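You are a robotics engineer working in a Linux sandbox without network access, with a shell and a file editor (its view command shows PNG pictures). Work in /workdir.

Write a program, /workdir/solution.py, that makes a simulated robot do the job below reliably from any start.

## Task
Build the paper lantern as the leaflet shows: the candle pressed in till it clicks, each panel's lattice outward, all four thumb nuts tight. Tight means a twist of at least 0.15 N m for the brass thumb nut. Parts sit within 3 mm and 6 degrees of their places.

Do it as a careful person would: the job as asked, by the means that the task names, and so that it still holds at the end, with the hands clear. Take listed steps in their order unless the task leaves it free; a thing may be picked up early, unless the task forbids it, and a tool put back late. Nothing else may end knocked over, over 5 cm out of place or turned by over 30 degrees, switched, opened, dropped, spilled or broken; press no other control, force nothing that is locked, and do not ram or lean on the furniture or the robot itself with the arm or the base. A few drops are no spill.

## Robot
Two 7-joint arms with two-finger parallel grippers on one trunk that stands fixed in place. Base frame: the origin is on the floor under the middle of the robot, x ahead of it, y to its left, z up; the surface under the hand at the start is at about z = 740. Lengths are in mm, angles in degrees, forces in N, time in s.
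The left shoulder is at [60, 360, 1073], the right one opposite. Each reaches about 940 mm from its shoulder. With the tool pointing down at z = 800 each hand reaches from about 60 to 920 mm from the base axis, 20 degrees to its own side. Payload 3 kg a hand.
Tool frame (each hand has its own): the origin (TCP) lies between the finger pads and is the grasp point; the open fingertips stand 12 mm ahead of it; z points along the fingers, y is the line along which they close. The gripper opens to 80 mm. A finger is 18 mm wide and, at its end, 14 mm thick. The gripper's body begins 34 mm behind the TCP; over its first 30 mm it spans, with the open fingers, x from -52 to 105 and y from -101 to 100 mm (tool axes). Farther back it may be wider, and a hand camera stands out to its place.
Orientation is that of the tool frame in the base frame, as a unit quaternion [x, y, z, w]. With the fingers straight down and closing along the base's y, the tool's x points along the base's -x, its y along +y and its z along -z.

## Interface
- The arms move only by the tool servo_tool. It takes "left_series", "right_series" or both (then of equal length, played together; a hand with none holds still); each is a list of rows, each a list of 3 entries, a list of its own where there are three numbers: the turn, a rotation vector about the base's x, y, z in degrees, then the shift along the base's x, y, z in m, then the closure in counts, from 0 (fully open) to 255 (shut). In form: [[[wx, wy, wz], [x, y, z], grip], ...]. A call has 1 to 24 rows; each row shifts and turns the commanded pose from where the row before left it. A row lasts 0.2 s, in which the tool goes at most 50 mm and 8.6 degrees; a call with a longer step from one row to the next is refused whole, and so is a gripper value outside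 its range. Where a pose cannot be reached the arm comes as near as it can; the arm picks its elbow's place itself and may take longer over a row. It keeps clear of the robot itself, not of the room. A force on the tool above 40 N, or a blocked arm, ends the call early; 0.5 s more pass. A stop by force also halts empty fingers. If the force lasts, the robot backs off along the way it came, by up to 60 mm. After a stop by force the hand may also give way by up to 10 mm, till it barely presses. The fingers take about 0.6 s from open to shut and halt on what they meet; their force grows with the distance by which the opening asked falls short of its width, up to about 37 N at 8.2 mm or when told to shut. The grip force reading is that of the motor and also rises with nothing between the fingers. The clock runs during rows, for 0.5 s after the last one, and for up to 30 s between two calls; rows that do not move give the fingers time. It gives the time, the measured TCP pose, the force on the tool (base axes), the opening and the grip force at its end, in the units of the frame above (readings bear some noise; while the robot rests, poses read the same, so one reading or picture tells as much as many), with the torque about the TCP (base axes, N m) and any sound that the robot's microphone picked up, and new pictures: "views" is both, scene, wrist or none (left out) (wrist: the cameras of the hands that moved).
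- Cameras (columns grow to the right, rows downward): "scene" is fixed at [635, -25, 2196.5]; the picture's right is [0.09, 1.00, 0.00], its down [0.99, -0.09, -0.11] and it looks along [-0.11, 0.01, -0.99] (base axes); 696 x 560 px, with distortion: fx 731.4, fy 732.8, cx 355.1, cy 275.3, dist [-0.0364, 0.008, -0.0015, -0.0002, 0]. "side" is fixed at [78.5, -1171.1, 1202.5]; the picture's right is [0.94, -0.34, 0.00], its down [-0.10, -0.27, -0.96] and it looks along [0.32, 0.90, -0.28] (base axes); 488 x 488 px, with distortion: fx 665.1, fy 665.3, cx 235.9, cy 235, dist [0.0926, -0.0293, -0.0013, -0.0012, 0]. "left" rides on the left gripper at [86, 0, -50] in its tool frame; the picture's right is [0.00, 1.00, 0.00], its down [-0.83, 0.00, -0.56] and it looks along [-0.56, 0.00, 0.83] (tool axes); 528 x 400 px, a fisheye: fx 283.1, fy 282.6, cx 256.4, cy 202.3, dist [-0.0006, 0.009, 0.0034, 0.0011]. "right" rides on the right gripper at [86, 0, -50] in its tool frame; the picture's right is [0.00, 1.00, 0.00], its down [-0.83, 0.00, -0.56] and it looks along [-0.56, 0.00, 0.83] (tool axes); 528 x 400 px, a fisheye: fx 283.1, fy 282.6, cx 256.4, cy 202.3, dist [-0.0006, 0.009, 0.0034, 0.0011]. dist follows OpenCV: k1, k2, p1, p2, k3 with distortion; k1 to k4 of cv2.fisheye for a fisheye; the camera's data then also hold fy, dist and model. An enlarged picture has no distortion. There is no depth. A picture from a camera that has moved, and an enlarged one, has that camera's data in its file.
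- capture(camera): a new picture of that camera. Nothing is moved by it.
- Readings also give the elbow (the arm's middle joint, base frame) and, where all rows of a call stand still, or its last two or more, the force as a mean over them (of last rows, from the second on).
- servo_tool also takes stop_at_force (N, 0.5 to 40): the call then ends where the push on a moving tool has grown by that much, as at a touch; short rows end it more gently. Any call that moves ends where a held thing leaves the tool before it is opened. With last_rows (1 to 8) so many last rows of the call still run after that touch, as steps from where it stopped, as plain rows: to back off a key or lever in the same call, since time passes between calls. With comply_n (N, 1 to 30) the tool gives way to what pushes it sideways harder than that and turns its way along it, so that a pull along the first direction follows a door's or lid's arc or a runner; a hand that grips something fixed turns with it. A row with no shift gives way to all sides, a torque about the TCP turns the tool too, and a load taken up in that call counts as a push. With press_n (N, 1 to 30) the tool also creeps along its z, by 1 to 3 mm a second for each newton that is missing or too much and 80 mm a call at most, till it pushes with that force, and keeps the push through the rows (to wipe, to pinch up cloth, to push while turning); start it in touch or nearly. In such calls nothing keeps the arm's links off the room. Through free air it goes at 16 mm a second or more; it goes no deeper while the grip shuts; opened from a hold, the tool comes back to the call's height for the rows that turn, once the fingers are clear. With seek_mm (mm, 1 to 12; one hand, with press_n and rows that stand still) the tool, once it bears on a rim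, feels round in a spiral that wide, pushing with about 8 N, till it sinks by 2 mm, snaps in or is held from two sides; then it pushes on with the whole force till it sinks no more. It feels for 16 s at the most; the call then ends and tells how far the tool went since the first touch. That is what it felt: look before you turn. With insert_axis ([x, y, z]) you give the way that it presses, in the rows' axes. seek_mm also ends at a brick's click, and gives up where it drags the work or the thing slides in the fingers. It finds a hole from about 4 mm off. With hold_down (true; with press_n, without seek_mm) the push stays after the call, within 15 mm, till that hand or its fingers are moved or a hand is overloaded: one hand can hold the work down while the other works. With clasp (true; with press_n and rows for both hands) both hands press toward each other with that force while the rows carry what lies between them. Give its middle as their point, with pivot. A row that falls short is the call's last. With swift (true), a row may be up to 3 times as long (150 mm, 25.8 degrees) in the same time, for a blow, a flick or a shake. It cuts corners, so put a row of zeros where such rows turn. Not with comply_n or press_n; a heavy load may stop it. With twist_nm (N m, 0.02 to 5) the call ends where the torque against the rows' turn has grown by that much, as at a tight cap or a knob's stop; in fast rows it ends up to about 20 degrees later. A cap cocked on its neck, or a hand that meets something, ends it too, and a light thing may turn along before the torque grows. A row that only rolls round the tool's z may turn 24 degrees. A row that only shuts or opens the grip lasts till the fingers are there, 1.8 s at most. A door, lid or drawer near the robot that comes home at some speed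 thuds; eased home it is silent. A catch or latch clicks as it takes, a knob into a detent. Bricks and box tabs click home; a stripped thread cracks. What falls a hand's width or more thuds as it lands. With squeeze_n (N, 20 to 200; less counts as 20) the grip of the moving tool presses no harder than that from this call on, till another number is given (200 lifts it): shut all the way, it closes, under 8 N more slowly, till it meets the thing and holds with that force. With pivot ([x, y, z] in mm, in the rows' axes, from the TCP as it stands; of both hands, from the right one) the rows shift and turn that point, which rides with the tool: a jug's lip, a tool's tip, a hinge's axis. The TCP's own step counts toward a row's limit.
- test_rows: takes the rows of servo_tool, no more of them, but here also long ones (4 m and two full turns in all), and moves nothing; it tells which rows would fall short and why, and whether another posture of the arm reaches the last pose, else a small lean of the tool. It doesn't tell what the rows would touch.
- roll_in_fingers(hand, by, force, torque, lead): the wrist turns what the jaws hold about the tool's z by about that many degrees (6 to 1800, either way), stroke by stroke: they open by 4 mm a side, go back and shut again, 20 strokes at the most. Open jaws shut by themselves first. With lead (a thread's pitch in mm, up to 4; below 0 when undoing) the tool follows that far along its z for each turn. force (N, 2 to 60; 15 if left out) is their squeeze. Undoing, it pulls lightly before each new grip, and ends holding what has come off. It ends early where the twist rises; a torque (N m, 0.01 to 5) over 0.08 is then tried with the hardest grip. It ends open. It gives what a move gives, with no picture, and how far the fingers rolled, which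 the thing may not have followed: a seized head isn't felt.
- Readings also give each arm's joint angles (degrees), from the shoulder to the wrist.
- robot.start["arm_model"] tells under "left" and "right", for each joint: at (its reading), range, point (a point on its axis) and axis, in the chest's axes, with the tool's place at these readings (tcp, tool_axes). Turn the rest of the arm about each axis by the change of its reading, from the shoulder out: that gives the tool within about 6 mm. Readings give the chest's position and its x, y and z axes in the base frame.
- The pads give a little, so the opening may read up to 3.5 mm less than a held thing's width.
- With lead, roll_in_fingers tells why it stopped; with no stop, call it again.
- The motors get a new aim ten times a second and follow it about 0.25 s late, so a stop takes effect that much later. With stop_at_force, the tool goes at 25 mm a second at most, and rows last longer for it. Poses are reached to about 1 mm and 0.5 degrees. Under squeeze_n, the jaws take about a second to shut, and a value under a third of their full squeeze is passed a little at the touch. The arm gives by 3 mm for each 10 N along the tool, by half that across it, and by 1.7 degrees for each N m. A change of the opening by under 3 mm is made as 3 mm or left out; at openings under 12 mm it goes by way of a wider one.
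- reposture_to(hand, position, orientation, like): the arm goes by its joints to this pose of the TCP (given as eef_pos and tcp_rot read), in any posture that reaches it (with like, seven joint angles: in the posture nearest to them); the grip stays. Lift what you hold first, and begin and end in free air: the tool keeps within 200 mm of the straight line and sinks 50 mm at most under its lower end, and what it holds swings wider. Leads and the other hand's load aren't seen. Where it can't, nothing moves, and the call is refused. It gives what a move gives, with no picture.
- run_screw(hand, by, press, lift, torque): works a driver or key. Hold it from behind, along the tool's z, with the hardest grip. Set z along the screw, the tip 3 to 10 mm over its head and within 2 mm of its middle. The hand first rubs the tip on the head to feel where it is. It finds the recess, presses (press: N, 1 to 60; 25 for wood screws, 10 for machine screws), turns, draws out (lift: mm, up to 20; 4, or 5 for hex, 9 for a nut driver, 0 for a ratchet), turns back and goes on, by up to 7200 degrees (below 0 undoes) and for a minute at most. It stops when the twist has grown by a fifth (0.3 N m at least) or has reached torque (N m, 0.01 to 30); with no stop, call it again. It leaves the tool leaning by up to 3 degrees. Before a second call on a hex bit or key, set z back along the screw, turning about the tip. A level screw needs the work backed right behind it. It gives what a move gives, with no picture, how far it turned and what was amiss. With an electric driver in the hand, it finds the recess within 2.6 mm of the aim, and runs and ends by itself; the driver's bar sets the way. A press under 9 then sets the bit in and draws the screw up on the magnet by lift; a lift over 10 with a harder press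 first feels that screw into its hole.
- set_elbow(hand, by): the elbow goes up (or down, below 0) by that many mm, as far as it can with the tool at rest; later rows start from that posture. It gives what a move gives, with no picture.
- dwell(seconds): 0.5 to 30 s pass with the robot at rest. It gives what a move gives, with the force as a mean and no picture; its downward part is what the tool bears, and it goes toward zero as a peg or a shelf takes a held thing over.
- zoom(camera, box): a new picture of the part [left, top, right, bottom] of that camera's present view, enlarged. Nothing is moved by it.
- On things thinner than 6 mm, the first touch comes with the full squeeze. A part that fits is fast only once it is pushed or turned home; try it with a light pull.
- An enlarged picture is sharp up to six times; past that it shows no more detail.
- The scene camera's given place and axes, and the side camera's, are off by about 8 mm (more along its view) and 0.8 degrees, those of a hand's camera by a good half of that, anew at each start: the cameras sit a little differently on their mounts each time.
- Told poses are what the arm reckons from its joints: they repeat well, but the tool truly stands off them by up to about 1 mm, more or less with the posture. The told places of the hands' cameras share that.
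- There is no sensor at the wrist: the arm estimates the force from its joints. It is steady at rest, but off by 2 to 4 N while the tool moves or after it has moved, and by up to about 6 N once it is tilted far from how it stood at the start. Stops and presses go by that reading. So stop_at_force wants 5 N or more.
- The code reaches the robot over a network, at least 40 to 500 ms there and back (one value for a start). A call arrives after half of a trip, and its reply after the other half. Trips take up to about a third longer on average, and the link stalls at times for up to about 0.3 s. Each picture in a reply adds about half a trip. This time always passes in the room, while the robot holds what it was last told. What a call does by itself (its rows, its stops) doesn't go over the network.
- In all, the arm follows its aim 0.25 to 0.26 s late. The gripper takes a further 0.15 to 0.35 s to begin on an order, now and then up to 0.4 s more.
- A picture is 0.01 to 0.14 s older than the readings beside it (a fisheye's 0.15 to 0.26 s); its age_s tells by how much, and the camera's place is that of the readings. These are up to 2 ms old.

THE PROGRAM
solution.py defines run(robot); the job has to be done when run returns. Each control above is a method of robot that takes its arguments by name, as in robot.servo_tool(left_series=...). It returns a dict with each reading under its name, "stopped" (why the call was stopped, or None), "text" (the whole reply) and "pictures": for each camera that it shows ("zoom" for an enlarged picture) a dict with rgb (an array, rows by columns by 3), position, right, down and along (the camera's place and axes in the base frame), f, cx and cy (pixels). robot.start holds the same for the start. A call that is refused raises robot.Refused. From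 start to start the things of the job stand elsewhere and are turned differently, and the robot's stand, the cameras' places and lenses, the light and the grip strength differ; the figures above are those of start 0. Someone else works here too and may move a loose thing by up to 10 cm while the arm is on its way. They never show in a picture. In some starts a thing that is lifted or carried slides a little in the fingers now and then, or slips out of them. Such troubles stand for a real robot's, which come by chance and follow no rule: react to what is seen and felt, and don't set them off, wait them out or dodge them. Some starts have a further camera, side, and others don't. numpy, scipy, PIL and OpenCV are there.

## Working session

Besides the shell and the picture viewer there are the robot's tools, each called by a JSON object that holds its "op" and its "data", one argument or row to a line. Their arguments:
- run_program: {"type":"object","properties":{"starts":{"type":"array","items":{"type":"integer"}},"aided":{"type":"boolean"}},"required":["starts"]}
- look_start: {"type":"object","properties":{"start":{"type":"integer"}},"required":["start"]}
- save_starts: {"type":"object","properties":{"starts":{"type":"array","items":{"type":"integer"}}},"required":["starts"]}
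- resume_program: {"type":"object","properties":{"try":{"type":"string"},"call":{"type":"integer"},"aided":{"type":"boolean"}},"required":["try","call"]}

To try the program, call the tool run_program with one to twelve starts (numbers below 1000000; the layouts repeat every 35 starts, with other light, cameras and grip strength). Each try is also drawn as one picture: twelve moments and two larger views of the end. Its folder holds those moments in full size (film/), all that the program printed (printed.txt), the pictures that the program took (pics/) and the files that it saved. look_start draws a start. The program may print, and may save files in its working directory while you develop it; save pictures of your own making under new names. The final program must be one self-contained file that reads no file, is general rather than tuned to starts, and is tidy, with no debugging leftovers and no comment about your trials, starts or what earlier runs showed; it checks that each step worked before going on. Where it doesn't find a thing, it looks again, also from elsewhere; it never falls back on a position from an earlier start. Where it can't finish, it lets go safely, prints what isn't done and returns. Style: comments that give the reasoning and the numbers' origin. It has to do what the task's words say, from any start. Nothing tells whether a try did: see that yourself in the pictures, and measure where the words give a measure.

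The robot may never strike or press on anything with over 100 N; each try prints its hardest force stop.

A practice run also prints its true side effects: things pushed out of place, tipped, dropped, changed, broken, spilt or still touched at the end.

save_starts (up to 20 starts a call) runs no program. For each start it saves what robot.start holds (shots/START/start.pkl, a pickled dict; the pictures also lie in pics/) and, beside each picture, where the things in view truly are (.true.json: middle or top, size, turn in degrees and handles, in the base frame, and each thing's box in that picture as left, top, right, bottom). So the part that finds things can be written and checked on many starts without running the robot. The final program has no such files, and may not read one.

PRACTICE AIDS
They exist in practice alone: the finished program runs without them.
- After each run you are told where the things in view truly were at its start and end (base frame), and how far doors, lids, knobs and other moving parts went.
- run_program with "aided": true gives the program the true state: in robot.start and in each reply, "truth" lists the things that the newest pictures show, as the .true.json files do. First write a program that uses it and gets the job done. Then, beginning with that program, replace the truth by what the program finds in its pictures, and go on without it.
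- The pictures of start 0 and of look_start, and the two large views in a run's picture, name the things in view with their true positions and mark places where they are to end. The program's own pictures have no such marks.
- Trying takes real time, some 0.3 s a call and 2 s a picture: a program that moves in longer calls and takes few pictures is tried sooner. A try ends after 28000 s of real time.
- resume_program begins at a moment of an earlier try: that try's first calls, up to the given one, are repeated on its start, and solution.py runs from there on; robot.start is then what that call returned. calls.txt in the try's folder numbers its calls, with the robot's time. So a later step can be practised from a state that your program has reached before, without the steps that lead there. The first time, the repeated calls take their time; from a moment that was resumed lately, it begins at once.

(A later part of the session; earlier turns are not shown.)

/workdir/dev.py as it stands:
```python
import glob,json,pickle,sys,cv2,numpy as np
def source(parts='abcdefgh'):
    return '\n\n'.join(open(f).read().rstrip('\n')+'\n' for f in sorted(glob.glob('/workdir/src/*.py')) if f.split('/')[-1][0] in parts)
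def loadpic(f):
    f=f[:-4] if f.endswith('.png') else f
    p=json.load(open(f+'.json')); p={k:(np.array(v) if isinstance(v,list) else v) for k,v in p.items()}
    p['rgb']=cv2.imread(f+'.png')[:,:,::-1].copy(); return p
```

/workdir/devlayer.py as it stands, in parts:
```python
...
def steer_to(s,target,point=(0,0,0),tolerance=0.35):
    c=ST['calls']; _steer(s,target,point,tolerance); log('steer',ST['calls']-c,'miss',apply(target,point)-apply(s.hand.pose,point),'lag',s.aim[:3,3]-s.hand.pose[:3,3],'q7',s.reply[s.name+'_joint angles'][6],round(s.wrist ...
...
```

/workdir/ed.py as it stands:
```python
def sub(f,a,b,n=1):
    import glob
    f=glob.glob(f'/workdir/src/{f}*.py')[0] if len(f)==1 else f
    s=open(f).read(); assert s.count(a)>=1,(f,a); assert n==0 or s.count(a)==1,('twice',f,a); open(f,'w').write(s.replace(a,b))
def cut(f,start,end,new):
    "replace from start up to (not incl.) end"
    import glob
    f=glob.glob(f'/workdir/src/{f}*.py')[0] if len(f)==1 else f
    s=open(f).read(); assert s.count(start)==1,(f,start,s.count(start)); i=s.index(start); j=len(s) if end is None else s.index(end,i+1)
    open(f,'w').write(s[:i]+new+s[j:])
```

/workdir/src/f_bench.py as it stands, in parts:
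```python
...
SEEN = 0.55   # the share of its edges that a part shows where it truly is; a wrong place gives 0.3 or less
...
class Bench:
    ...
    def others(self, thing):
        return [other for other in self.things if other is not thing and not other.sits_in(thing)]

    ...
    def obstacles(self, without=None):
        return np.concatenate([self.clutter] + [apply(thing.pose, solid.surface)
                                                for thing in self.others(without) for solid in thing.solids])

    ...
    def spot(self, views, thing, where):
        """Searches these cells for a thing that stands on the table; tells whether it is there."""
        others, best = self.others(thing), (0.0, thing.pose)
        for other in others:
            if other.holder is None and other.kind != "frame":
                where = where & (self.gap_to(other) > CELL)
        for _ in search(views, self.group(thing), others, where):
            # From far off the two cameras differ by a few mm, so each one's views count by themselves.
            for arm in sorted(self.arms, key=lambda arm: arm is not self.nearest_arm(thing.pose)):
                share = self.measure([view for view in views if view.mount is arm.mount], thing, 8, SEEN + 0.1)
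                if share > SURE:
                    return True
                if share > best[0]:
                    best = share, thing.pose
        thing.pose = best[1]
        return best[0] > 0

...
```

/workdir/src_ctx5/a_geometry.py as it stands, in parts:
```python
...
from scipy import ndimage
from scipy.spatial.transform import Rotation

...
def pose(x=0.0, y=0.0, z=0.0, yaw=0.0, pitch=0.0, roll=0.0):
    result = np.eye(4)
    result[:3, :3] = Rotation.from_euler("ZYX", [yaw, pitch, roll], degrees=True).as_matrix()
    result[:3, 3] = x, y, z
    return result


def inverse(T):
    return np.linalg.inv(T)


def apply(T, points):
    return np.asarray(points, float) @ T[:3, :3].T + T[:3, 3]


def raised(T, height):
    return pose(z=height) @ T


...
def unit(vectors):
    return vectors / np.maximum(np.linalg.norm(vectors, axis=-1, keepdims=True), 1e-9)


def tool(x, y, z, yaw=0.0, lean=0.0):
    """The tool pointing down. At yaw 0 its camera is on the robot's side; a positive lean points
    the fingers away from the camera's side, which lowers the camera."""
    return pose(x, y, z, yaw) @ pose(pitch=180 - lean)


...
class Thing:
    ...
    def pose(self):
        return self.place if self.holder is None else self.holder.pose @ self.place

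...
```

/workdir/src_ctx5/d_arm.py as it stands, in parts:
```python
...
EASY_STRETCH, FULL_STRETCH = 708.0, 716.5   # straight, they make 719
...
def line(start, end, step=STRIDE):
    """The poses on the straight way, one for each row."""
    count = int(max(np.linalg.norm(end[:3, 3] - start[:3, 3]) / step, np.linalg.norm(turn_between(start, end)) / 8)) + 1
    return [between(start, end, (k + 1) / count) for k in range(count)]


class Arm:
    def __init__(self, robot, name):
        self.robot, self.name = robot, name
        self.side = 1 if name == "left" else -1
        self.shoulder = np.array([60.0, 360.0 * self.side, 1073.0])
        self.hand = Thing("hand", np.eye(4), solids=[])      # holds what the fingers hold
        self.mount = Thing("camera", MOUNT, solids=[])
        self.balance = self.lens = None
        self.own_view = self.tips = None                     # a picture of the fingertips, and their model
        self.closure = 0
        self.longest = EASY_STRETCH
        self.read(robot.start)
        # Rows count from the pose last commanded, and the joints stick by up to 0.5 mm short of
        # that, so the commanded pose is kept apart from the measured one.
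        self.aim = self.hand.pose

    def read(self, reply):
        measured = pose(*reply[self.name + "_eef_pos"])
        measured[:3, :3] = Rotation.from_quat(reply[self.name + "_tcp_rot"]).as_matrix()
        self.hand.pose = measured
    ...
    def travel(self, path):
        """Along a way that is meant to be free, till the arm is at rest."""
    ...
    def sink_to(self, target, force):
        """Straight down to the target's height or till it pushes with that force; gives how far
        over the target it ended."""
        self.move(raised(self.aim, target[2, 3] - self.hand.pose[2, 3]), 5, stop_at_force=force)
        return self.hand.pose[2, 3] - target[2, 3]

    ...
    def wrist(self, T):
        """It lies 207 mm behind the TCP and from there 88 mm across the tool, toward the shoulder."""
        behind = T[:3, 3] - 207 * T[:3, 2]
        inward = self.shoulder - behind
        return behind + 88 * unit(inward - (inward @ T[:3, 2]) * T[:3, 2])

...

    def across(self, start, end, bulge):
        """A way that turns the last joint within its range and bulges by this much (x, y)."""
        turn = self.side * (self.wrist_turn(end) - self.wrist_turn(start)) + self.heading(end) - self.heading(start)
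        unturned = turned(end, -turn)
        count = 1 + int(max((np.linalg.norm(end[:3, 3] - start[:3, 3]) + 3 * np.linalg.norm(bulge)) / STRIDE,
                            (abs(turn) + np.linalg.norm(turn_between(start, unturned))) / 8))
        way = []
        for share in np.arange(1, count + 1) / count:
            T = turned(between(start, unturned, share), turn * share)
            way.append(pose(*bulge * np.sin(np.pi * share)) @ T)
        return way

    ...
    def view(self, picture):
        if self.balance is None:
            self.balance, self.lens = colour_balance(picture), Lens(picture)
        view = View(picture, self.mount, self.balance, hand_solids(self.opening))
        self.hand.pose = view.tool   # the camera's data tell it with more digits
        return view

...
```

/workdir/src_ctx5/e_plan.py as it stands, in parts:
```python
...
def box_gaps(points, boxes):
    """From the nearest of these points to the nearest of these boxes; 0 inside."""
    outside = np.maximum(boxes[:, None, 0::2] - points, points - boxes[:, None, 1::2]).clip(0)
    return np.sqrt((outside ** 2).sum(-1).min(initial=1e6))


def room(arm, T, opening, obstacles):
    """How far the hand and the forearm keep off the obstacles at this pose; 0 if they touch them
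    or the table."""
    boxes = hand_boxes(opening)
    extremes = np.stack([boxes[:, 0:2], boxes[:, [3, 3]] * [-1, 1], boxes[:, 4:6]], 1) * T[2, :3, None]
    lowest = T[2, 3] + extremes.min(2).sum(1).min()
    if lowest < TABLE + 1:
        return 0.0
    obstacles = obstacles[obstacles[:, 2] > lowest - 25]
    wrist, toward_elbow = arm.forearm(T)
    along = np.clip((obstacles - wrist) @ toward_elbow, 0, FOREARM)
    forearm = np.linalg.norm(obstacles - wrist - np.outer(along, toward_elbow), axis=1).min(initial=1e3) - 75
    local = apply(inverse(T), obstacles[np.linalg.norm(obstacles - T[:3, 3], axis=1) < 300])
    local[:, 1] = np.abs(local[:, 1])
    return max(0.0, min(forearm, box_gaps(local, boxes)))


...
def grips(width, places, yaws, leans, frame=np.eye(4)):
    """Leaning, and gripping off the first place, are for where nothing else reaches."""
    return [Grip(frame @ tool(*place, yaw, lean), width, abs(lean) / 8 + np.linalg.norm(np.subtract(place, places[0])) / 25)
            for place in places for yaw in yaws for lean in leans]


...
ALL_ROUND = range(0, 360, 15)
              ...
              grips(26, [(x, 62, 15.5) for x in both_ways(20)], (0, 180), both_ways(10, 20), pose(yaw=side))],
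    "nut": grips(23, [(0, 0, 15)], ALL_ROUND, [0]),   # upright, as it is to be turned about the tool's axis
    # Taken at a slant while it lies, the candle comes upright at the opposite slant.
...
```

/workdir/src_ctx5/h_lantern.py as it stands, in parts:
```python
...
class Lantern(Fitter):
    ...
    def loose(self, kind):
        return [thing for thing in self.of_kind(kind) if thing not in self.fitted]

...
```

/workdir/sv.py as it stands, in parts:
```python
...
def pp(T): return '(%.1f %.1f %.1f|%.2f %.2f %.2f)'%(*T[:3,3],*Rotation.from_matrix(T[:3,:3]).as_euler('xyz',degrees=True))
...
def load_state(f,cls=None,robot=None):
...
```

```bash
cd /workdir; python3 - <<'EOF'
from ed import *
sub('f','''        others, best = self.others(thing), (0.0, thing.pose)
''','''        others, best = self.others(thing), (0.0, thing.pose)
        least = 0.75 if thing.kind in ("candle", "nut") else 0.65   # few edges are more easily matched by chance
''')
sub('f','if view.mount is arm.mount], thing, 8, SEEN + 0.1)','if view.mount is arm.mount], thing, 8, least)')
EOF
for r in 10 13 9; do grep -h "steer\|plan" runs/029_start$r/log.txt | awk '/plan/{a=""; for(i=1;i<=NF;i++) if($i=="=>") {a=$(i+1)" "substr($(i+2),1,9)}} /steer/{if(a!=""){print a, $(NF-3), $(NF-2), $(NF); a=""}}' | tr '\n' ';'; echo; done; grep -n -B12 -A12 "blocked" runs/029_start13/log.txt | cut -c1-220 | head -70
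```

```text
right candle(54 45.1 40 586;left base(729. -3.5 -22 653;left candle(34 -25.4 -82 314;left post(661. -59.0 -43 670;right post(719. -59.7 -78 625;right post(730. 20.9 8 614;right post(669. 21.9 9 555;right panel(552 -7.9 -21 693;left panel(666 -81.0 -95 547;left panel(590 90.2 85 456;left panel(626 88.5 85 495;left frame(588 -31.9 -39 494;left frame(571 -43.1 -47 504;right nut(680.4 -16.6 -28 540;right nut(619.0 -5.8 -23 482;right nut(763.8 9.8 8 628;right nut(502.5 -92.8 -101 392;
right base(571. -15.1 -30 480;right candle(76 54.3 77 685;right post(690. 3.9 0 545;right post(750. -86.4 -90 604;right post(748. 10.4 5 608;right post(687. 10.4 6 548;left panel(564 -67.3 -51 485;left panel(682 -75.2 -57 603;right panel(603 -52.3 -61 616;left panel(643 -26.8 -55 550;left frame(615 29.9 4 477;left frame(614 28.0 3 478;right nut(612.2 -51.8 -32 505;right nut(696.4 -61.1 -70 577;right nut(595.7 27.8 15 466;right nut(596.0 22.5 9 465;right nut(838.3 29.8 17 654;right nut(665.0 -20.9 -22 557;
left base(635. 10.4 -17 542;left candle(50 3.0 26 611;right candle(42 -5.6 49 472;right post(672. -63.9 -43 592;right post(727. -66.2 -46 635;right post(705. 12.8 40 594;right post(650. -26.6 -46 551;left panel(673 -40.5 -73 539;left panel(555 -28.4 -69 404;left panel(633 -46.1 -72 478;left panel(594 -46.7 -71 451;left frame(520 0.0 -14 426;right nut(569.6 -4.5 -23 441;right nut(800.9 18.1 8 674;
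357- 435    992     roll None 720.0 5 [361.2, -136.8, 927.7] F [0.5, 0.0, -0.8] T [-0.18, 0.23, -0.17] None
358- 436   1053     roll the twist at the wrist rose to the torque asked for 691.0 6 [362.3, -136.4, 927.5] F [-0.5, 0.2, 0.4] T [-0.2, 0.2, -0.16] None
359- 443   1062     shut 22.8 28.8
360- 453   1071     twist  right => 0.25
361- 453   1071   > release  right nut(361.7 -138.4 914.0|36.7 0.0 0.0) seat(361.7 -138.4 914.0|36.7 0.0 0.0)
362- 456   1074   fit 1 nut:0.98 post:0.25 frame:1.00 | base(0.2 2.4 -0.6|-1.3 0.0 0.0) nut(1.7 3.8 -0.6|-1.3 0.0 0.0) 
363- 456   1074   confirm  right nut(360.8 -134.3 914.0|35.4 0.0 0.0) seat(360.8 -134.4 914.0|35.4 0.0 0.0) => None
364- 456   1074 > fit_nut 
365- 457   1074   plan     => right nut(595.7 -262.7 740.0|-7.8 0.0 0.0) grip(0.0 0.0 15.0|180.0 0.0 180.0)c0.0 seat(458.6 -64.9 914.0|35.4 0.0 0.0)
366- 460   1079   fit 1 nut:1.00 | nut(0.5 -0.2 -0.2|3.1 0.0 0.0) 
367- 460   1079   > grasp  right nut(596.2 -262.9 740.0|-4.7 0.0 0.0) grip(0.0 0.0 15.0|180.0 0.0 180.0)c0.0
368- 463   1084     steer 3 miss [-0.44 -0.42 -0.2 ] lag [ 0.1  -0.38 -0.3 ] q7 27.8 15 stretch 466
369: 464   1087     touch stopped in row 5 ( stopped in row 5 (right hand): the arm was blocked (forearm on something outside); the commanded pose is now the measured one F [1.1, 0.6, 0.2] T [-0.23, 0.25, -0.24] o 37.4
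370- 464   1087     !! grasp the fingers met something on their way to the nut
371- 465   1090 > fit_nut 
372- 466   1090   plan     => right nut(596.2 -262.9 740.0|-4.7 0.0 0.0) grip(0.0 0.0 15.0|180.0 0.0 180.0)c0.0 seat(458.6 -64.9 914.0|35.4 0.0 0.0)
373- 469   1094   fit 1 nut:1.00 | nut(-0.2 -0.2 -0.2|5.9 0.0 0.0) 
374- 470   1094   plan     => right nut(596.0 -263.1 740.0|1.2 0.0 0.0) grip(0.0 0.0 15.0|180.0 0.0 180.0)c0.0 seat(458.6 -64.9 914.0|35.4 0.0 0.0)
375- 471   1097   > grasp  right nut(596.0 -263.1 740.0|1.2 0.0 0.0) grip(0.0 0.0 15.0|180.0 0.0 180.0)c0.0
376- 472   1099     steer 1 miss [ 0.36 -0.27  0.4 ] lag [-0.08 -0.29  0.1 ] q7 22.5 9 stretch 465
377: 474   1102     STOP stopped in row 1 (right hand): the arm was blocked (forearm on something outside); the commanded pose is now the measured one heard None
378- 474   1102     shut 23.1 28.9
379- 476   1104     fit 1 nut:0.16 | nut(0.6 0.1 1.9|-0.0 0.0 -0.0) f476_1
380- 476   1104     fit 1 nut:1.00 | nut(0.2 0.0 11.9|-0.0 0.0 -0.0) 
381- 476   1104     gauge_load  right nut(596.3 -262.4 776.8|1.0 -0.6 -0.1) => True
382- 476   1104   > put  right nut(596.3 -262.4 776.8|1.0 -0.6 -0.1) seat(458.6 -64.9 914.0|35.4 0.0 0.0)
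383- 476   1104     > lower  right nut(596.3 -262.4 776.8|1.0 -0.6 -0.1) seat(458.6 -64.9 914.0|35.4 0.0 0.0) 0 0
384- 478   1108       fit 1 nut:1.00 post:1.00 frame:1.00 | base(0.8 -2.5 -0.3|0.2 0.0 0.0) post(-0.5 2.1 -0.3|0.2 0.3 0.5) nut(0.4 0.0 -0.6|-0.0 0.0 0.0) 
385- 478   1108       line_up  right nut(459.5 -64.5 925.6|35.4 -0.1 -0.1) seat(460.4 -66.5 914.0|35.6 0.0 0.0) => True True
386- 482   1113       steer 4 miss [ 0.13 -0.13  0.48] lag [-0.32  0.36  0.68] q7 2.6 1 stretch 419
387- 483   1114       touch stopped in row 4 (  F [-0.5, 0.7, 0.4] T [-0.14, 0.15, -0.02] o 22.8
388- 483   1114       sink_to right (461.6 -64.0 929.9|-144.4 0.0 -180.0) 6 => 10.12
389- 483   1114     lower => True
```

```bash
cd /workdir; cat > /tmp/e.py <<'EOF'
from ed import *
sub('d','''    def across(self''','''    def fork(self, T):
        """The forearm holds the wrist from the robot's inner side: the middles of balls that make up
        that bulge. The arm picks its elbow's place itself, which swings them round the tool."""
        behind = T[:3, 3] - 207 * T[:3, 2]
        back = unit(self.wrist(T) - behind)
        inner = self.side * np.cross(back, T[:3, 2])
        swung = np.outer(np.exp(1j * np.radians([20, -5, -35])), [88, 88 + 45j, 88 + 85j]).ravel()
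        return behind + np.outer(swung.real, back) + np.outer(swung.imag, inner)

    def across(self''')
sub('e','''    local = apply(inverse(T), obstacles[np''','''    fork = cdist(arm.fork(T), obstacles[obstacles[:, 2] > wrist[2] - 150]).min(initial=1e3) - 56
    local = apply(inverse(T), obstacles[np''')
sub('e','min(forearm, box_gaps(local, boxes))','min(forearm, fork, box_gaps(local, boxes))')
sub('a','from scipy.spatial.transform','from scipy.spatial.distance import cdist\nfrom scipy.spatial.transform')
EOF
python3 /tmp/e.py; (python3 t_plan.py 330 $(seq 0 17) > /tmp/a.txt 2>&1 &  python3 t_plan.py 330 $(seq 18 34) > /tmp/b.txt 2>&1; wait); cat /tmp/a.txt /tmp/b.txt | cut -c1-260
```

```text
0  l:base*[480,-10,top828] candle/45 p p p p P P P P l:frame n n n*/10 n n*/20 n 40s
1  l:base*[460,55,top828] candle/45 p p p p P P P P l:frame n n n*/10 n n*/10 n 35s
2  l:base*[450,-10,top828] candle/45 p p p p P P P P l:frame n n n*/10 n n*/20 n 32s
3  l:base*[450,50,top828] n* candle/45 p p p p panel P P P l:frame n n n n*/42 n 30s
4  l:base*[500,75,top828] candle/45 p p p p P P P P l:frame n n n n 26s
5  base*[515,-40,top828] candle/45 p p p p panel P P P l:frame n n*/20 n n*/20 n l:n*/20 l:n 28s
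6  base*[455,-10,top828] candle/45 l:p p l:p p P panel P P l:frame n n n n 26s
7  l:base*[505,45,top828] candle/45 p p p p/8 P P P P l:frame n n n n*/20 l:n 31s
8  l:base*[450,155,top828] candle/45 l:p p l:p p P P P P l:frame n n n*/10 n n*/10 n 28s
9  l:base*[475,45,top828] candle* candle/45 l:p p l:p p P P P P l:frame n l:n n n*/30 n 22s
10  l:base*[450,-25,top892] l:candle* candle/45 p p p p panel P P P l:frame n n n n*/10 n 30s
11  l:base*[455,-70,top828] candle* candle/45 p p p p panel P panel P l:frame n n n n*/20 n 30s
12  base*[455,-95,top828] candle*/15ends candle/45 p p p p panel panel panel panel l:frame n n n*/10 n n*/10 n 30s
13  base*[450,-145,top828] candle/45 p p p p P P panel P l:frame n n*/10 n n*/10 n n*/20 n 39s
14  l:base*[505,100,top828] candle*/15ends candle/45 p p p p P P P P l:frame n n n*/20 n n*/20 n 30s
15  base*[470,-115,top828] n* candle/45 p p p p panel P panel P l:frame n n n*/10 n n*/10 n 36s
Setback: no grip takes the nut to its place
16  l:base*/10[450,10,top894] l:candle* l:candle/45 p p p p P P P P l:frame n n*/10 n l:n*/20 l:n FAIL 38s
17  l:n* l:n* l:base*[470,100,top828] candle/45 l:p p p p P P P P l:frame n n l:n n 48s
18  l:base*[455,-145,top828] n* candle*/30 candle/45 p p p p/8 P P P P l:frame l:n l:n n*/10 n l:n*/10 l:n 50s
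19  base*/10[570,-25,top829] l:n* candle/45 p p p p P P P P l:frame l:n n n n*/10(r2.7) n 36s
20  base*[510,-95,top828] candle/45 p p p p/8 P P P P/24 l:frame n n n n*/20 n 20s
21  l:base*[470,60,top828] candle* candle/45 p p p p P P P P l:frame n n n n*/10(r2.4) n 33s
22  l:base*[465,-40,top828] n* candle* candle/45 p p p p panel P panel P l:frame n n n n*/10 n 40s
23  l:base*[445,160,top828] candle/45 p p p/8 p/8 P P P P l:frame n n n n 22s
24  base*[485,25,top828] l:candle/45 p p p p panel P P P l:frame n n n n 20s
Setback: no grip takes the candle to its place
25  l:base*[455,85,top828] FAIL 2s
26  n* base*[440,-40,top828] candle*/15 candle/45 l:p p l:p p P P P P l:frame n n n n*/20 n 42s
27  l:base*[470,85,top828] l:n* l:candle/45 p p p/8 p/16 P P P P l:frame n n n*/10 n n*/20 n 54s
Setback: no grip takes the nut to its place
28  l:base*[550,-45,top828] candle* candle/45 p p p p P P P P l:frame n n n*/20 n FAIL 20s
29  base*[450,-150,top828] l:candle*/15 l:candle/45 p l:p l:p p P P P P l:frame l:n n l:n n*/10 n 31s
30  l:base*[450,0,top828] n* candle/45 p p p p panel P P P l:frame n n n*/10 n l:n*/10 l:n 57s
31  l:base*[455,-150,top828] candle*ends candle/45 p p/8 p/16 p/24 P P P P l:frame n l:n l:n(r1.6) n*/42 n 21s
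32  candle* base*[540,-35,top827] candle/45 p p p p P P P P/16 l:frame n n n n*/10 n 24s
33  base*[465,-120,top828] candle* candle/45 p p p p P P P P l:frame n n*/10 n n*/10 n n*/10 n 44s
34  l:base*[500,100,top828] l:candle* l:candle/45 p/8 p/16 p/24 p/40 P P P P l:frame n n l:n*/10 l:n n*/20 n 33s
```

```bash
cd /workdir; cat > /tmp/e.py <<'EOF'
from ed import *
sub('d','np.radians([20, -5, -35])), [88, 88 + 45j, 88 + 85j]','np.radians([5, -10, -25])), [88, 88 + 40j, 88 + 80j]')
sub('e','.min(initial=1e3) - 56','.min(initial=1e3) - arm.fork_radius')
sub('d','''        self.longest = EASY_STRETCH
''','''        self.longest = EASY_STRETCH
        self.fork_radius = 52.0
''')
sub('d','''                self.aim = self.hand.pose
                return self.reply["stopped"]
''','''                self.aim = self.hand.pose
                if "forearm" in self.reply["stopped"]:   # it needs more room than was reckoned
                    self.fork_radius = min(self.fork_radius + 10, 82)
                return self.reply["stopped"]
''')
EOF
python3 /tmp/e.py; (python3 t_plan.py 330 0 1 2 5 8 13 > /tmp/a.txt 2>&1 &  python3 t_plan.py 330 12 15 27 31 33 > /tmp/b.txt 2>&1; wait); cat /tmp/a.txt /tmp/b.txt | sed 's/candle.*frame//'; python3 - <<'EOF'
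from sv import *
b=load_state('runs/029_start13/step456.pkl'); a=b.arms[0]
n=[t for t in b.loose('nut') if abs(t.pose[0,3]-596)<5][0]
print([pp(t.pose) for t in b.fitted if t.kind=='nut'])
T=tool(596,-263,755,0); ob=b.obstacles(n); print(cdist(a.fork(T),ob).min(1).reshape(3,3), a.fork(T)[[2,5,8]])
EOF
```

```text
0  l:base*[480,-10,top828]  n n n n*/10 n 31s
1  l:base*[460,55,top828]  n n n n*/10 n 24s
2  l:base*[450,-10,top828]  n n n(r2.7) n*/10 n 26s
5  base*[515,-40,top828]  n n*/10 n n*/20 n l:n*/30 l:n 30s
8  l:base*[450,155,top828]  n n n*/10 n n*/10 n 30s
13  base*[450,-145,top828]  n n*/10 n n*/10 n n*/10 n 39s
12  base*[455,-95,top828]  n n n*/10 n n*/10 n 41s
15  base*[470,-115,top828] n*  n n n*/10 n n*/10 n 32s
27  l:base*[470,85,top828] l:n* l: n n n*/10 n n*/10 n 57s
31  l:base*[455,-150,top828]  n l:n l:n n*/42 n 21s
33  base*[465,-120,top828]  n n n*/10 n n*/10 n 34s
['(360.8 -134.3 914.0|0.00 0.00 35.39)', '(430.1 -231.4 914.0|0.00 0.00 35.39)']
[[ 79.08  55.66  48.09]
 [ 96.79  66.06  48.49]
 [117.13  81.34  50.47]] [[ 501.04 -191.4   962.  ]
 [ 485.74 -218.42  962.  ]
 [ 477.96 -248.47  962.  ]]
```

```bash
cd /workdir; cat > /tmp/e.py <<'EOF'
from ed import *
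sub('d','self.fork_radius = 52.0','self.fork_radius = 50.5')
sub('e','''grips(23, [(0, 0, 15)], ALL_ROUND, [0]),   # upright, as it is to be turned about the tool's axis''','''grips(23, [(0, 0, 15), (0, 0, 18.5)], ALL_ROUND, [0]),   # upright, to be turned about the tool's axis''')
EOF
python3 /tmp/e.py; (python3 t_plan.py 330 0 1 2 5 8 13 > /tmp/a.txt 2>&1 &  python3 t_plan.py 330 12 15 27 31 33 > /tmp/b.txt 2>&1; wait); cat /tmp/a.txt /tmp/b.txt | sed 's/candle.*frame//'
```

```text
0  l:base*[480,-10,top828]  n n n n*/10 l:n 39s
1  l:base*[460,55,top828]  n n n n*/10 n 31s
2  l:base*[450,-10,top828]  n n n n*/10 n 33s
5  base*[515,-40,top828]  n n*/10 n n*/20 n l:n*/30 l:n 30s
8  l:base*[450,155,top828]  n n n*/10 n n*/10 n 35s
13  base*[450,-145,top828]  n n(r1.7) n(r0.9) n*/10 n 29s
12  base*[455,-95,top828]  n n n*/10 n n*/10 n 48s
15  base*[470,-115,top828] n*  n n n n*/10 n 37s
27  l:base*[470,85,top828] l:n* l: n n n(r1.7) n*/10 n 52s
31  l:base*[455,-150,top828]  n n l:n n*/42 n 33s
33  base*[465,-120,top828]  n n n*/10 n n*/10 n 38s
```

```bash
cd /workdir; for r in 9 10 11 13 15; do echo == $r; awk '/> fit_nut/{f=1} f' runs/029_start$r/log.txt | grep -A9 "> lower  [a-z]* nut.*914" | grep "fit 1\|sink_to\|touch\|roll" | cut -c1-190 | sed 's/stopped in row . ( //'; done
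```

```text
== 9
 367    606   fit 1 nut:0.00 | nut(0.0 0.0 0.0|0.0 0.0 0.0) f367_2
 367    606   fit 1 nut:0.82 | nut(-0.2 -0.9 -0.0|-5.9 0.0 0.0) 
 380    628       fit 1 nut:1.00 post:1.00 frame:0.77 | base(0.4 -0.9 -1.1|-0.0 0.0 0.0) post(0.8 0.2 -1.1|0.0 -0.0 0.5) nut(-0.0 0.0 -0.0|-0.0 0.0 -0.0) 
 383    631       touch  F [-1.5, 2.8, 1.8] T [-0.26, -0.16, 0.15] o 22.7
 383    631       sink_to right (463.4 128.4 924.1|-97.4 0.0 -180.0) 6 => 11.95
 384    681     roll None 720.0 6 [464.3, 128.4, 933.9] F [-0.8, -0.5, 1.9] T [0.07, -0.06, 0.08] None
 385    682     sink_to right (0.0 0.0 930.0|0.0 0.0 0.0) 6 => -0.60
== 10
 491    739       fit 1 nut:1.00 post:0.95 frame:0.95 | base(1.0 0.0 -1.5|1.0 0.0 0.0) post(1.8 -0.9 -1.5|-0.4 -0.5 -0.1) nut(-0.1 -0.1 0.0|-0.0 0.0 -0.0) 
 494    743       touch  F [-0.1, 0.4, -0.5] T [-0.06, 0.08, 0.0] o 23.0
 494    743       sink_to right (366.4 -26.7 924.9|-88.9 0.0 180.0) 6 => 10.04
 495    787     roll None 720.0 5 [365.0, -24.9, 933.1] F [0.2, 1.8, -1.0] T [-0.12, 0.03, -0.06] None
 496    787     sink_to right (0.0 0.0 930.0|0.0 0.0 0.0) 6 => -0.10
 530    951       fit 1 nut:0.96 post:0.90 frame:0.93 | base(-0.4 0.7 -2.0|0.4 0.0 0.0) post(-0.6 -0.8 -2.0|0.6 -0.5 0.2) nut(0.0 0.0 -0.1|-0.0 0.0 0.0) 
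 535    956       touch  F [-0.5, 2.2, -0.1] T [-0.18, 0.02, -0.18] o 22.9
 535    956       sink_to right (450.6 59.5 925.1|-74.3 0.0 180.0) 6 => 10.09
 536   1008     roll None 720.0 6 [450.1, 58.9, 933.1] F [-1.1, 1.7, 0.8] T [-0.18, -0.14, -0.03] None
 537   1009     sink_to right (0.0 0.0 930.0|0.0 0.0 0.0) 6 => -0.30
 573   1163       fit 1 nut:1.00 post:1.00 frame:0.91 | base(0.2 0.1 -1.6|0.1 0.0 0.0) post(-0.2 -0.3 -1.6|-1.2 0.1 0.0) nut(-0.0 -0.0 -0.0|-0.0 0.0 -0.0) 
 576   1167       touch  F [-0.7, 1.3, 1.0] T [-0.21, -0.01, -0.04] o 22.7
 576   1167       sink_to right (536.7 -25.9 924.7|-103.9 0.0 -180.0) 6 => 9.75
 577   1218     roll None 720.0 6 [535.1, -25.9, 932.2] F [0.1, 1.3, -0.3] T [-0.07, 0.03, -0.04] None
 578   1219     sink_to right (0.0 0.0 930.0|0.0 0.0 0.0) 6 => 0.20
 613   1417       fit 1 nut:1.00 base:0.70 post:0.25 post:0.97 post:0.90 frame:0.50 | base(1.0 0.6 0.2|-0.7 0.0 0.0) post(-0.6 0.9 0.2|1.3 -0.0 -0.3) nut(0.1 -0.1 -0.0|0.0 0.0 0.0) 
 620   1425       touch  F [-0.1, 0.8, 1.7] T [-0.08, 0.03, 0.0] o 22.7
 620   1425       sink_to right (450.6 -114.0 925.3|-105.1 0.0 -180.0) 6 => 9.70
 621   1475     roll None 720.0 6 [451.3, -112.0, 933.9] F [0.3, 1.6, -0.3] T [-0.13, 0.08, -0.12] None
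 622   1476     sink_to right (0.0 0.0 930.0|0.0 0.0 0.0) 6 => -0.60
== 11
 594   1181       fit 1 nut:0.97 post:0.72 panel:0.12 frame:0.78 | base(0.4 -1.7 -1.0|0.1 0.0 0.0) post(0.5 -2.8 -1.0|-0.2 0.5 0.5) nut(0.2 0.0 -0.1|-0.0 0.0 -0.0) 
 600   1190       touch  F [0.9, 1.0, 0.6] T [-0.05, 0.22, 0.12] o 23.5
 600   1190       sink_to right (355.8 -68.1 924.6|-78.9 0.0 180.0) 6 => 11.76
 601   1212     roll the grip shut on nothing 140.0 2 [354.6, -68.2, 933.8] F [0.7, 0.9, -0.9] T [-0.07, 0.14, 0.21] thud
== 13
 380    653       fit 1 nut:0.96 base:1.00 post:0.79 post:0.88 frame:0.73 | base(0.6 -0.4 -0.4|-0.1 0.0 0.0) post(0.6 -0.6 -0.4|-0.6 -0.0 -0.0) nut(-0.2 -0.1 0.1|-0.0 0.0 -0.0) 
 387    662       touch  F [0.1, -1.0, 0.0] T [0.04, 0.08, -0.05] o 22.8
 387    662       sink_to right (434.8 -232.5 925.1|-128.2 0.0 -180.0) 6 => 10.16
 388    712     roll None 720.0 6 [434.3, -233.3, 932.6] F [0.5, -0.7, -2.0] T [-0.03, 0.13, -0.2] None
 389    713     sink_to right (0.0 0.0 930.0|0.0 0.0 0.0) 6 => 0.60
 426    892       fit 1 nut:1.00 post:1.00 frame:0.70 | base(-0.5 -1.2 -0.2|0.5 0.0 0.0) post(1.6 -0.9 -0.2|-0.0 -0.1 -0.2) nut(0.0 -0.1 0.0|-0.0 0.0 -0.0) 
 432    900       touch  F [0.6, -0.2, -2.9] T [-0.11, 0.18, -0.2] o 22.8
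 432    900       sink_to right (361.5 -137.3 924.9|-53.3 0.0 180.0) 6 => 10.58
 433    941     roll None 720.0 5 [360.9, -137.0, 934.4] F [0.1, -0.6, 0.0] T [-0.1, 0.2, -0.08] None
 434    942     sink_to right (0.0 0.0 930.0|0.0 0.0 0.0) 6 => 0.10
 478   1108       fit 1 nut:1.00 post:1.00 frame:1.00 | base(0.8 -2.5 -0.3|0.2 0.0 0.0) post(-0.5 2.1 -0.3|0.2 0.3 0.5) nut(0.4 0.0 -0.6|-0.0 0.0 0.0) 
 483   1114       touch  F [-0.5, 0.7, 0.4] T [-0.14, 0.15, -0.02] o 22.8
 483   1114       sink_to right (461.6 -64.0 929.9|-144.4 0.0 -180.0) 6 => 10.12
 484   1166     roll None 720.0 6 [458.5, -65.4, 938.4] F [0.2, 0.6, -1.5] T [-0.2, 0.24, -0.06] None
 485   1167     sink_to right (0.0 0.0 930.0|0.0 0.0 0.0) 6 => -0.80
 534   1372       fit 1 nut:0.97 post:1.00 frame:0.93 | base(1.6 0.4 -1.3|-0.0 0.0 0.0) post(0.9 -1.4 -1.3|1.4 0.1 0.2) nut(-0.1 -0.1 -0.0|-0.0 0.0 0.0) 
 538   1377       touch  F [0.3, -0.3, 0.6] T [-0.1, 0.28, -0.04] o 22.8
 538   1377       sink_to right (530.4 -161.1 924.3|-114.7 0.0 -180.0) 6 => 9.92
 539   1428     roll None 720.0 6 [528.6, -162.5, 931.8] F [0.1, 1.5, -0.1] T [-0.17, 0.1, -0.22] None
 540   1429     sink_to right (0.0 0.0 930.0|0.0 0.0 0.0) 6 => -0.30
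== 15
 449    800       fit 1 nut:1.00 post:0.88 frame:0.91 | base(-0.1 -0.9 -1.7|-0.3 0.0 0.0) post(0.6 0.2 -1.7|-0.2 0.3 0.1) nut(0.1 -0.0 -0.1|-0.0 0.0 0.0) 
 454    806       touch  F [-1.1, 1.3, 0.7] T [-0.14, 0.0, 0.04] o 22.9
 454    806       sink_to right (480.5 -33.7 925.2|-109.5 0.0 -180.0) 6 => 10.97
 455    857     roll None 720.0 6 [481.1, -33.5, 934.6] F [-1.7, -0.1, -1.3] T [0.11, -0.13, 0.08] None
 456    858     sink_to right (0.0 0.0 930.0|0.0 0.0 0.0) 6 => -0.80
 512   1067       fit 1 nut:1.00 post:0.83 frame:0.91 | base(-0.3 1.1 -2.0|-0.1 0.0 0.0) post(-0.1 1.4 -2.0|-0.0 0.2 0.2) nut(-0.2 -0.0 0.0|0.0 0.0 0.0) 
 518   1075       touch  F [-2.3, -0.1, 0.3] T [0.08, -0.15, -0.05] o 22.9
 518   1075       sink_to right (390.5 -109.5 924.4|-110.6 0.0 -180.0) 6 => 9.22
 519   1125     roll None 720.0 6 [390.8, -109.4, 932.2] F [-1.2, -0.3, -1.0] T [0.21, -0.13, -0.11] None
 520   1126     sink_to right (0.0 0.0 930.0|0.0 0.0 0.0) 6 => 0.10
```

```bash
cd /workdir; cat exp.py explib.py | head -60; cat e11.py | head -30; sed -n 372,386p runs/029_start9/calls.txt | cut -c1-200; grep -n -A22 "367    606 > fit_nut\|3[67][0-9]    6[01][0-9] > fit_nut" runs/029_start9/log.txt | tail -24 | cut -c1-200; ls runs/029_start9/*.pkl
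```

```text
# usage: python3 exp.py file  -> solution.py = src + truth helpers + experiment
import sys
from dev import source
open('solution.py','w').write(source(sys.argv[2] if len(sys.argv)>2 else 'abcd')+open('explib.py').read()+open(sys.argv[1]).read())

import pickle,warnings
warnings.simplefilter('ignore')
np.set_printoptions(precision=2,suppress=True,linewidth=200)
def TR(r,n): return [t for t in r['truth'] if t['name']==n]
def rep(a,tag):
    r=a.reply
    print(tag,r['time_s'],a.hand.pose[:3,3],'aim',a.aim[:3,3],'F',a.force,'T',a.torque,'o',a.opening,(r['stopped'] or '')[30:170],{k:v for k,v in r.items() if 'sound' in k or 'heard' in k})
def pp(T): return f"{T[:3,3]} ypr {Rotation.from_matrix(T[:3,:3]).as_euler('ZYX',degrees=True)}"
def side(robot,P,half,name,cam='side'):
    c=SIDE
    d=np.array(P)-c['position']; H,W=c['rgb'].shape[:2]
    z=d@c['along']; u=c['cx']+c['f']*(d@c['right'])/z; v=c['cy']+c['f']*(d@c['down'])/z; r=c['f']*half/z
    p=robot.zoom(camera=cam,box=[int(np.clip(x,0,m)) for x,m in zip((u-r,v-r,u+r,v+r),(W,H,W,H))])['pictures']['zoom']
    cv2.imwrite(name+'.png',p['rgb'][:,:,::-1])
def draw(view,things,name=None,scale=1):
    im=np.clip(view.rgb,0,255).astype(np.uint8)[:,:,::-1].copy()
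    if scale!=1: im=cv2.resize(im,None,fx=scale,fy=scale,interpolation=cv2.INTER_CUBIC)
    for t in things:
        if not len(t.edge_points): continue
        T=t.pose; P=apply(T,t.edge_points); G=t.edge_tangents@T[:3,:3].T
        e=find_edges(view,P,G,things,0.8)
        if e is None: continue
        uv=(view.project(P[e[0]])+.5)*scale-.5
        for (u,v),w in zip(uv,e[4]): cv2.circle(im,(int(round(u)),int(round(v))),0 if scale*view.lens.focal[0]<500 else 1,(255,255,0) if w>0 else (255,0,255),-1)
    if name: cv2.imwrite(name+'.png',im)
    return im
def tworld(T):
    W=[]
    for t in T:
        x,y,z=t['centre']; n=t['name']; a=t['yaw']
        if n=='lantern base': W.append(Thing('base',pose(x,y,740,a)))
        if n=='lantern top frame': W.append(Thing('frame',pose(x,y,740,a)))
        if n=='brass thumb nut': W.append(Thing('nut',pose(x,y,740,a)))
        if n=='lantern post': W.append(Thing('post',pose(x,y,768,a)))
        if n=='paper panel': W.append(Thing('panel',pose(x,y,748,a)))
        if n=='candle': W.append(Thing('candle',pose(x,y,758,a+180)@pose(pitch=90)@pose(z=-27.5)))
    for k,n in (('post stand','lantern post'),('panel stand','paper panel')):
        P=[t for t in T if t['name']==n]; c=np.mean([t['centre'] for t in P],0)
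        W.append(Thing(k,pose(c[0],c[1],740,P[0]['yaw'])))
    return W
def K(W,k): return [t for t in W if t.kind==k]
def swing(a,T,z=None):
    """travel with unwrapped yaw"""
    s=a.aim; z=z or max(s[2,3],T[2,3])
    s1=raised(s,z-s[2,3]); e1=raised(T,z-T[2,3])
    az=lambda P: np.degrees(np.arctan2(*(P[:2,3]-a.shoulder[:2])[::-1]))
    dy=a.side*(a.wrist_turn(e1)-a.wrist_turn(s1))+az(e1)-az(s1)
    n=int(abs(dy)/90)+1; path=line(s,s1); last=s1
    loc=lambda P: pose(*P[:3,3])@pose(yaw=-tool_yaw(P))@pose(*-P[:3,3])@P
    for k in range(1,n+1):
        M=between(loc(s1),loc(e1),k/n); M=pose(*M[:3,3])@pose(yaw=tool_yaw(s1)+dy*k/n)@pose(*-M[:3,3])@M
        path+=line(last,M); last=M
    path+=line(last,T)
    r=a.follow(path+[T,T])
    if r: rep(a,'STOP')
def run(robot):
    np.set_printoptions(precision=2,suppress=True)
    a=Arm(robot,'left'); a.closure=int(255*(1-a.opening/80))
    def tr():
        r=robot.capture(camera='left'); T=r['truth']
        if isinstance(T,dict): T=sum(T.values(),[])
        n=[t for t in T if 'nut' in t['name'] and t['centre'][2]>850]; b=[t for t in T if 'frame' in t['name']]; p=[t for t in T if 'post' in t['name'] and np.hypot(t['centre'][0]-389,t['centre'][1]+17)<20]
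        return [(t['centre'][2],t['yaw']) for t in n[:1]],[t['yaw'] for t in b[:1]+p[:1]]
    def step(d):
        a.follow([turned(a.aim,d)]*3); return a.torque[2]
    print('start',a.opening,tr(),a.reply['left_joint angles'][6])
    print('free',[step(d) for d in (-3,-3,-3,3,3,3)])
    print(a.roll(720,.25),a.reply['text'][:300].replace('\n',' '),tr(),a.reply['left_joint angles'][6])
    print('free',[step(d) for d in (3,3,3,-3,-3,-3)])
    a.open_to(0,squeeze_n=200); print(a.opening,a.torque,tr())
    for k in range(14):
        t=step(-1.5 if k<6 else -4); print(k,round(tool_yaw(a.hand.pose),1),t,a.reply.get('heard'),tr())
    a.open_to(36); print(a.torque,tr())
372 615.8 s servo_tool
373 616.8 s servo_tool
374 617.8 s servo_tool
375 619.4 s servo_tool
376 620.6 s servo_tool
377 622.1 s servo_tool
378 622.2 s zoom
379 627.6 s servo_tool
380 627.7 s zoom
381 628.9 s servo_tool
382 629.9 s servo_tool
383 631.2 s servo_tool
384 681.2 s roll_in_fingers
385 682.0 s servo_tool
386 732.6 s roll_in_fingers
333: 367    606 > fit_nut 
334- 368    606   plan     => right nut(800.9 -211.9 740.0|3.2 0.0 0.0) grip(0.0 0.0 15.0|180.0 0.0 180.0)c0.0 seat(464.6 128.0 914.0|82.6 0.0 0.0)
335- 371    614   fit 1 nut:1.00 | nut(0.2 0.1 -0.3|0.3 0.0 0.0) 
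336- 371    614   > grasp  right nut(801.1 -211.7 740.0|3.5 0.0 0.0) grip(0.0 0.0 15.0|180.0 0.0 180.0)c0.0
337- 374    618     steer 3 miss [ 0.33 -0.11 -0.6 ] lag [ 0.17  0.4  -0.17] q7 18.1 8 stretch 674
338- 376    621     shut 22.7 30.2
339- 378    622     fit 1 nut:1.00 | nut(0.3 -0.0 -0.6|0.0 0.0 0.0) 
340- 378    622     gauge_load  right nut(801.2 -211.0 763.8|3.6 0.0 -0.2) => True
341- 378    622   > put  right nut(801.2 -211.0 763.8|3.6 0.0 -0.2) seat(464.6 128.0 914.0|82.6 0.0 0.0)
342- 378    622     > lower  right nut(801.2 -211.0 763.8|3.6 0.0 -0.2) seat(464.6 128.0 914.0|82.6 0.0 0.0) 0 0
343- 380    628       fit 1 nut:1.00 post:1.00 frame:0.77 | base(0.4 -0.9 -1.1|-0.0 0.0 0.0) post(0.8 0.2 -1.1|0.0 -0.0 0.5) nut(-0.0 0.0 -0.0|-0.0 0.0 -0.0) 
344- 380    628       line_up  right nut(465.1 129.0 925.6|82.3 0.1 0.1) seat(464.5 127.1 914.0|82.6 0.0 0.0) => True True
345- 382    630       steer 2 miss [-0.21  0.28 -0.35] lag [-1.04 -0.55  0.81] q7 -13.7 -32 stretch 550
346- 383    631       touch stopped in row 4 (  F [-1.5, 2.8, 1.8] T [-0.26, -0.16, 0.15] o 22.7
347- 383    631       sink_to right (463.4 128.4 924.1|-97.4 0.0 -180.0) 6 => 11.95
348- 383    631     lower => True
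349- 383    631   > tighten  right seat(464.5 127.1 914.0|82.6 0.0 0.0)
350- 384    681     roll None 720.0 6 [464.3, 128.4, 933.9] F [-0.8, -0.5, 1.9] T [0.07, -0.06, 0.08] None
351- 385    682     sink_to right (0.0 0.0 930.0|0.0 0.0 0.0) 6 => -0.60
352- 386    733     roll None 720.0 6 [465.1, 130.6, 927.8] F [-2.4, 0.4, 1.6] T [0.05, -0.3, 0.14] None
353- 387    784     roll None 720.0 6 [464.9, 131.0, 927.1] F [-2.7, -1.5, 2.0] T [0.12, -0.39, 0.14] None
354- 388    820     roll the twist at the wrist rose to the torque asked for 200.0 5 [463.8, 130.8, 927.0] F [-1.2, -0.5, 1.5] T [0.07, -0.16, 0.11] None
355- 395    828     shut 23.2 30.2
runs/029_start9/state363.pkl
runs/029_start9/state93.pkl
runs/029_start9/step128.pkl
runs/029_start9/step146.pkl
runs/029_start9/step165.pkl
runs/029_start9/step188.pkl
runs/029_start9/step217.pkl
runs/029_start9/step248.pkl
runs/029_start9/step276.pkl
runs/029_start9/step308.pkl
runs/029_start9/step330.pkl
runs/029_start9/step351.pkl
runs/029_start9/step367.pkl
runs/029_start9/step38.pkl
runs/029_start9/step78.pkl
runs/029_start9/step97.pkl
```

```bash
cd /workdir; cat > e12.py <<'EOF'
def run(robot):
    a=Arm(robot,'right'); a.closure=255
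    def tr():
        T=robot.capture(camera='right')['truth']
        if isinstance(T,dict): T=sum(T.values(),[])
        n=[t for t in T if 'nut' in t['name'] and t['centre'][2]>850]; b=[t for t in T if 'frame' in t['name']]; p=[t for t in T if 'post' in t['name'] and np.hypot(t['centre'][0]-464,t['centre'][1]-128)<20]
        return [t['centre'] for t in n[:1]+p[:1]+b[:1]]
    H=a.hand.pose.copy(); print(pp(H),tr())
    H[:2,3]=463.4,128.4
    for k,d in enumerate([(0,0),(3,0),(-3,0),(0,3),(0,-4),(1.5,1.5),(0,0)]):
        T=pose(*d)@H; a.steer_to(T,tolerance=.4)
        a.sink_to(raised(T,-12),6); print(d,'touch',a.hand.pose[:3,3],a.force,tr()[:1])
        t=a.reply['time_s']
        a.read(robot.servo_tool(right_series=[[[0,0,0],[0,0,0],255]]*4,press_n=8,seek_mm=5)); a.aim=a.hand.pose
        print('  seek',round(a.reply['time_s']-t,1),a.hand.pose[:3,3],a.force,a.opening,a.reply['stopped'],{k:v for k,v in a.reply.items() if not k.startswith(('left','right','chest','text','pictures','truth','time','stopped'))},tr())
        a.travel(line(a.aim,raised(a.aim,H[2,3]-a.aim[2,3]),3)); print('  up',a.hand.pose[:3,3],tr())
EOF
python3 exp.py e12.py
```

```text
(no output)
```

{"op": "resume_program", "data": {
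  "try": "029_start9",
  "call": 380,
  "aided": true
}}

```text
start 9: the program ran to its end; ended at 794 s after 67 calls; force stops 0; side effects: lantern knob0 is still touched; picture: runs/030_start9/film.png
truly, at the start (base frame, mm): lantern base middle [636.0, 112.0, 760.0], turned -85.0 degrees; lantern post middle [673.0, -68.0, 835.0], turned -22.0 degrees; paper panel middle [553.0, 282.0, 812.0], turned -78.0 degrees; lantern post middle [651.0, -123.0, 835.0], turned -112.0 degrees; paper panel middle [597.0, 291.0, 812.0], turned -78.0 degrees; lantern post middle [706.0, -146.0, 835.0], turned 68.0 degrees; paper panel middle [632.0, 298.0, 812.0], turned -78.0 degrees; lantern post middle [729.0, -90.0, 835.0], turned 158.0 degrees; paper panel middle [675.0, 307.0, 812.0], turned -78.0 degrees; lantern top frame middle [522.0, 535.0, 747.0], turned 13.0 degrees; candle middle [530.0, -149.0, 758.0], turned 158.0 degrees; brass thumb nut middle [802.0, -212.0, 748.0], turned 109.0 degrees; brass thumb nut middle [571.0, -270.0, 748.0], turned 101.0 degrees; brass thumb nut middle [882.0, -149.0, 748.0], turned 68.0 degrees; brass thumb nut middle [774.0, 98.0, 748.0], turned 152.0 degrees; panel stand middle [614.0, 295.0, 753.0], turned -78.0 degrees
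truly, at the end (base frame, mm): lantern base middle [474.0, 45.0, 760.0], turned -126.0 degrees; lantern post middle [390.0, 30.0, 837.0], turned -36.0 degrees; paper panel middle [438.0, -6.0, 835.0], turned -36.0 degrees; lantern post middle [461.0, 125.0, 842.0], turned -125.0 degrees; paper panel middle [523.0, 7.0, 835.0], turned 53.0 degrees; lantern post middle [486.0, -42.0, 837.0], turned 54.0 degrees; paper panel middle [510.0, 90.0, 836.0], turned 144.0 degrees; lantern post middle [559.0, 55.0, 837.0], turned 144.0 degrees; paper panel middle [426.0, 77.0, 836.0], turned -127.0 degrees; lantern top frame middle [474.0, 40.0, 910.0], turned -36.0 degrees; candle middle [474.0, 45.0, 800.0], turned 96.0 degrees; brass thumb nut middle [462.0, 121.0, 933.0], turned -172.0 degrees; brass thumb nut middle [662.0, -191.0, 748.0], turned 149.0 degrees; brass thumb nut middle [882.0, -149.0, 748.0], turned 68.0 degrees; brass thumb nut middle [774.0, 98.0, 748.0], turned 152.0 degrees; panel stand middle [614.0, 295.0, 753.0], turned -78.0 degrees
.1] [-0.7  1.9  2.5] [[464.0, 128.0, 930.0]]
  seek 17.4 [469.  130.  932.2] [-4.6  3.2  6.2] 23.0 None {'the right tool went since the first touch': [4.6, 0.8, -3.9]} [[469.0, 129.0, 929.0], [466.0, 129.0, 837.0], [478.0, 45.0, 907.0]]
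  up [470.1 128.7 936.6] [[470.0, 128.0, 933.0], [467.0, 129.0, 842.0], [479.0, 44.0, 910.0]]
(3, 0) touch [466.1 128.6 932.1] [0.6 2.1 4. ] [[466.0, 128.0, 929.0]]
  seek 17.3 [461.7 131.4 931.9] [ 1.2 -0.9  9.9] 23.0 None {'the right tool went since the first touch': [-4.9, 2.4, -0.3]} [[462.0, 131.0, 929.0], [463.0, 130.0, 837.0], [476.0, 46.0, 907.0]]
  up [461.  131.7 935.5] [[461.0, 131.0, 932.0], [462.0, 130.0, 841.0], [475.0, 45.0, 909.0]]
(-3, 0) touch [460.4 128.8 931.8] [-1.6  0.7  7.1] [[461.0, 128.0, 928.0]]
  seek 16.9 [459.  123.2 931.9] [-1.5  3.4  9.1] 23.0 None {'the right tool went since the first touch': [-1.6, -5.5, 0.1]} [[459.0, 123.0, 929.0], [460.0, 126.0, 837.0], [472.0, 41.0, 908.0]]
  up [458.6 121.5 937.7] [[459.0, 121.0, 934.0], [460.0, 125.0, 843.0], [472.0, 40.0, 910.0]]
(0, 3) touch [463.3 131.8 931.8] [-3.8  0.3  5.8] [[463.0, 131.0, 929.0]]
  seek 16.9 [461.7 126.8 932. ] [-1.4 -0.3  9.1] 23.0 None {'the right tool went since the first touch': [-1.5, -5.2, 0.1]} [[462.0, 126.0, 929.0], [462.0, 128.0, 837.0], [475.0, 44.0, 907.0]]
  up [460.3 126.4 935.9] [[461.0, 126.0, 933.0], [461.0, 127.0, 841.0], [474.0, 43.0, 909.0]]
(0, -4) touch [463.4 125.2 932.1] [-1.9  1.1  6.5] [[464.0, 125.0, 929.0]]
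  seek 16.9 [461.9 120.4 932.1] [-0.6  0.7 10.1] 23.0 None {'the right tool went since the first touch': [-1.6, -4.8, 0.3]} [[462.0, 120.0, 929.0], [462.0, 125.0, 837.0], [475.0, 39.0, 908.0]]
  up [461.8 119.3 936.8] [[462.0, 119.0, 933.0], [461.0, 124.0, 842.0], [474.0, 38.0, 910.0]]
(1.5, 1.5) touch [465.2 130.4 932.2] [-1.5  1.3  1.6] [[465.0, 130.0, 929.0]]
  seek 17.3 [465.5 125.4 932. ] [-0.6  2.2  9.5] 23.0 None {'the right tool went since the first touch': [0.3, -5.3, -0.1]} [[466.0, 125.0, 929.0], [463.0, 127.0, 837.0], [477.0, 42.0, 908.0]]
  up [464.6 124.9 938. ] [[465.0, 124.0, 934.0], [463.0, 127.0, 843.0], [477.0, 42.0, 910.0]]
(0, 0) touch [463.6 128.1 932.1] [-1.7  0.   4.3] [[464.0, 128.0, 929.0]]
  seek 16.9 [462.6 123.7 932. ] [-0.6  2.9  8. ] 23.0 None {'the right tool went since the first touch': [-1.3, -5.0, 0.0]} [[462.0, 122.0, 929.0], [462.0, 126.0, 837.0], [475.0, 41.0, 908.0]]
  up [461.5 122.4 936.2] [[462.0, 121.0, 933.0], [461.0, 125.0, 842.0], [474.0, 40.0, 910.0]]
```

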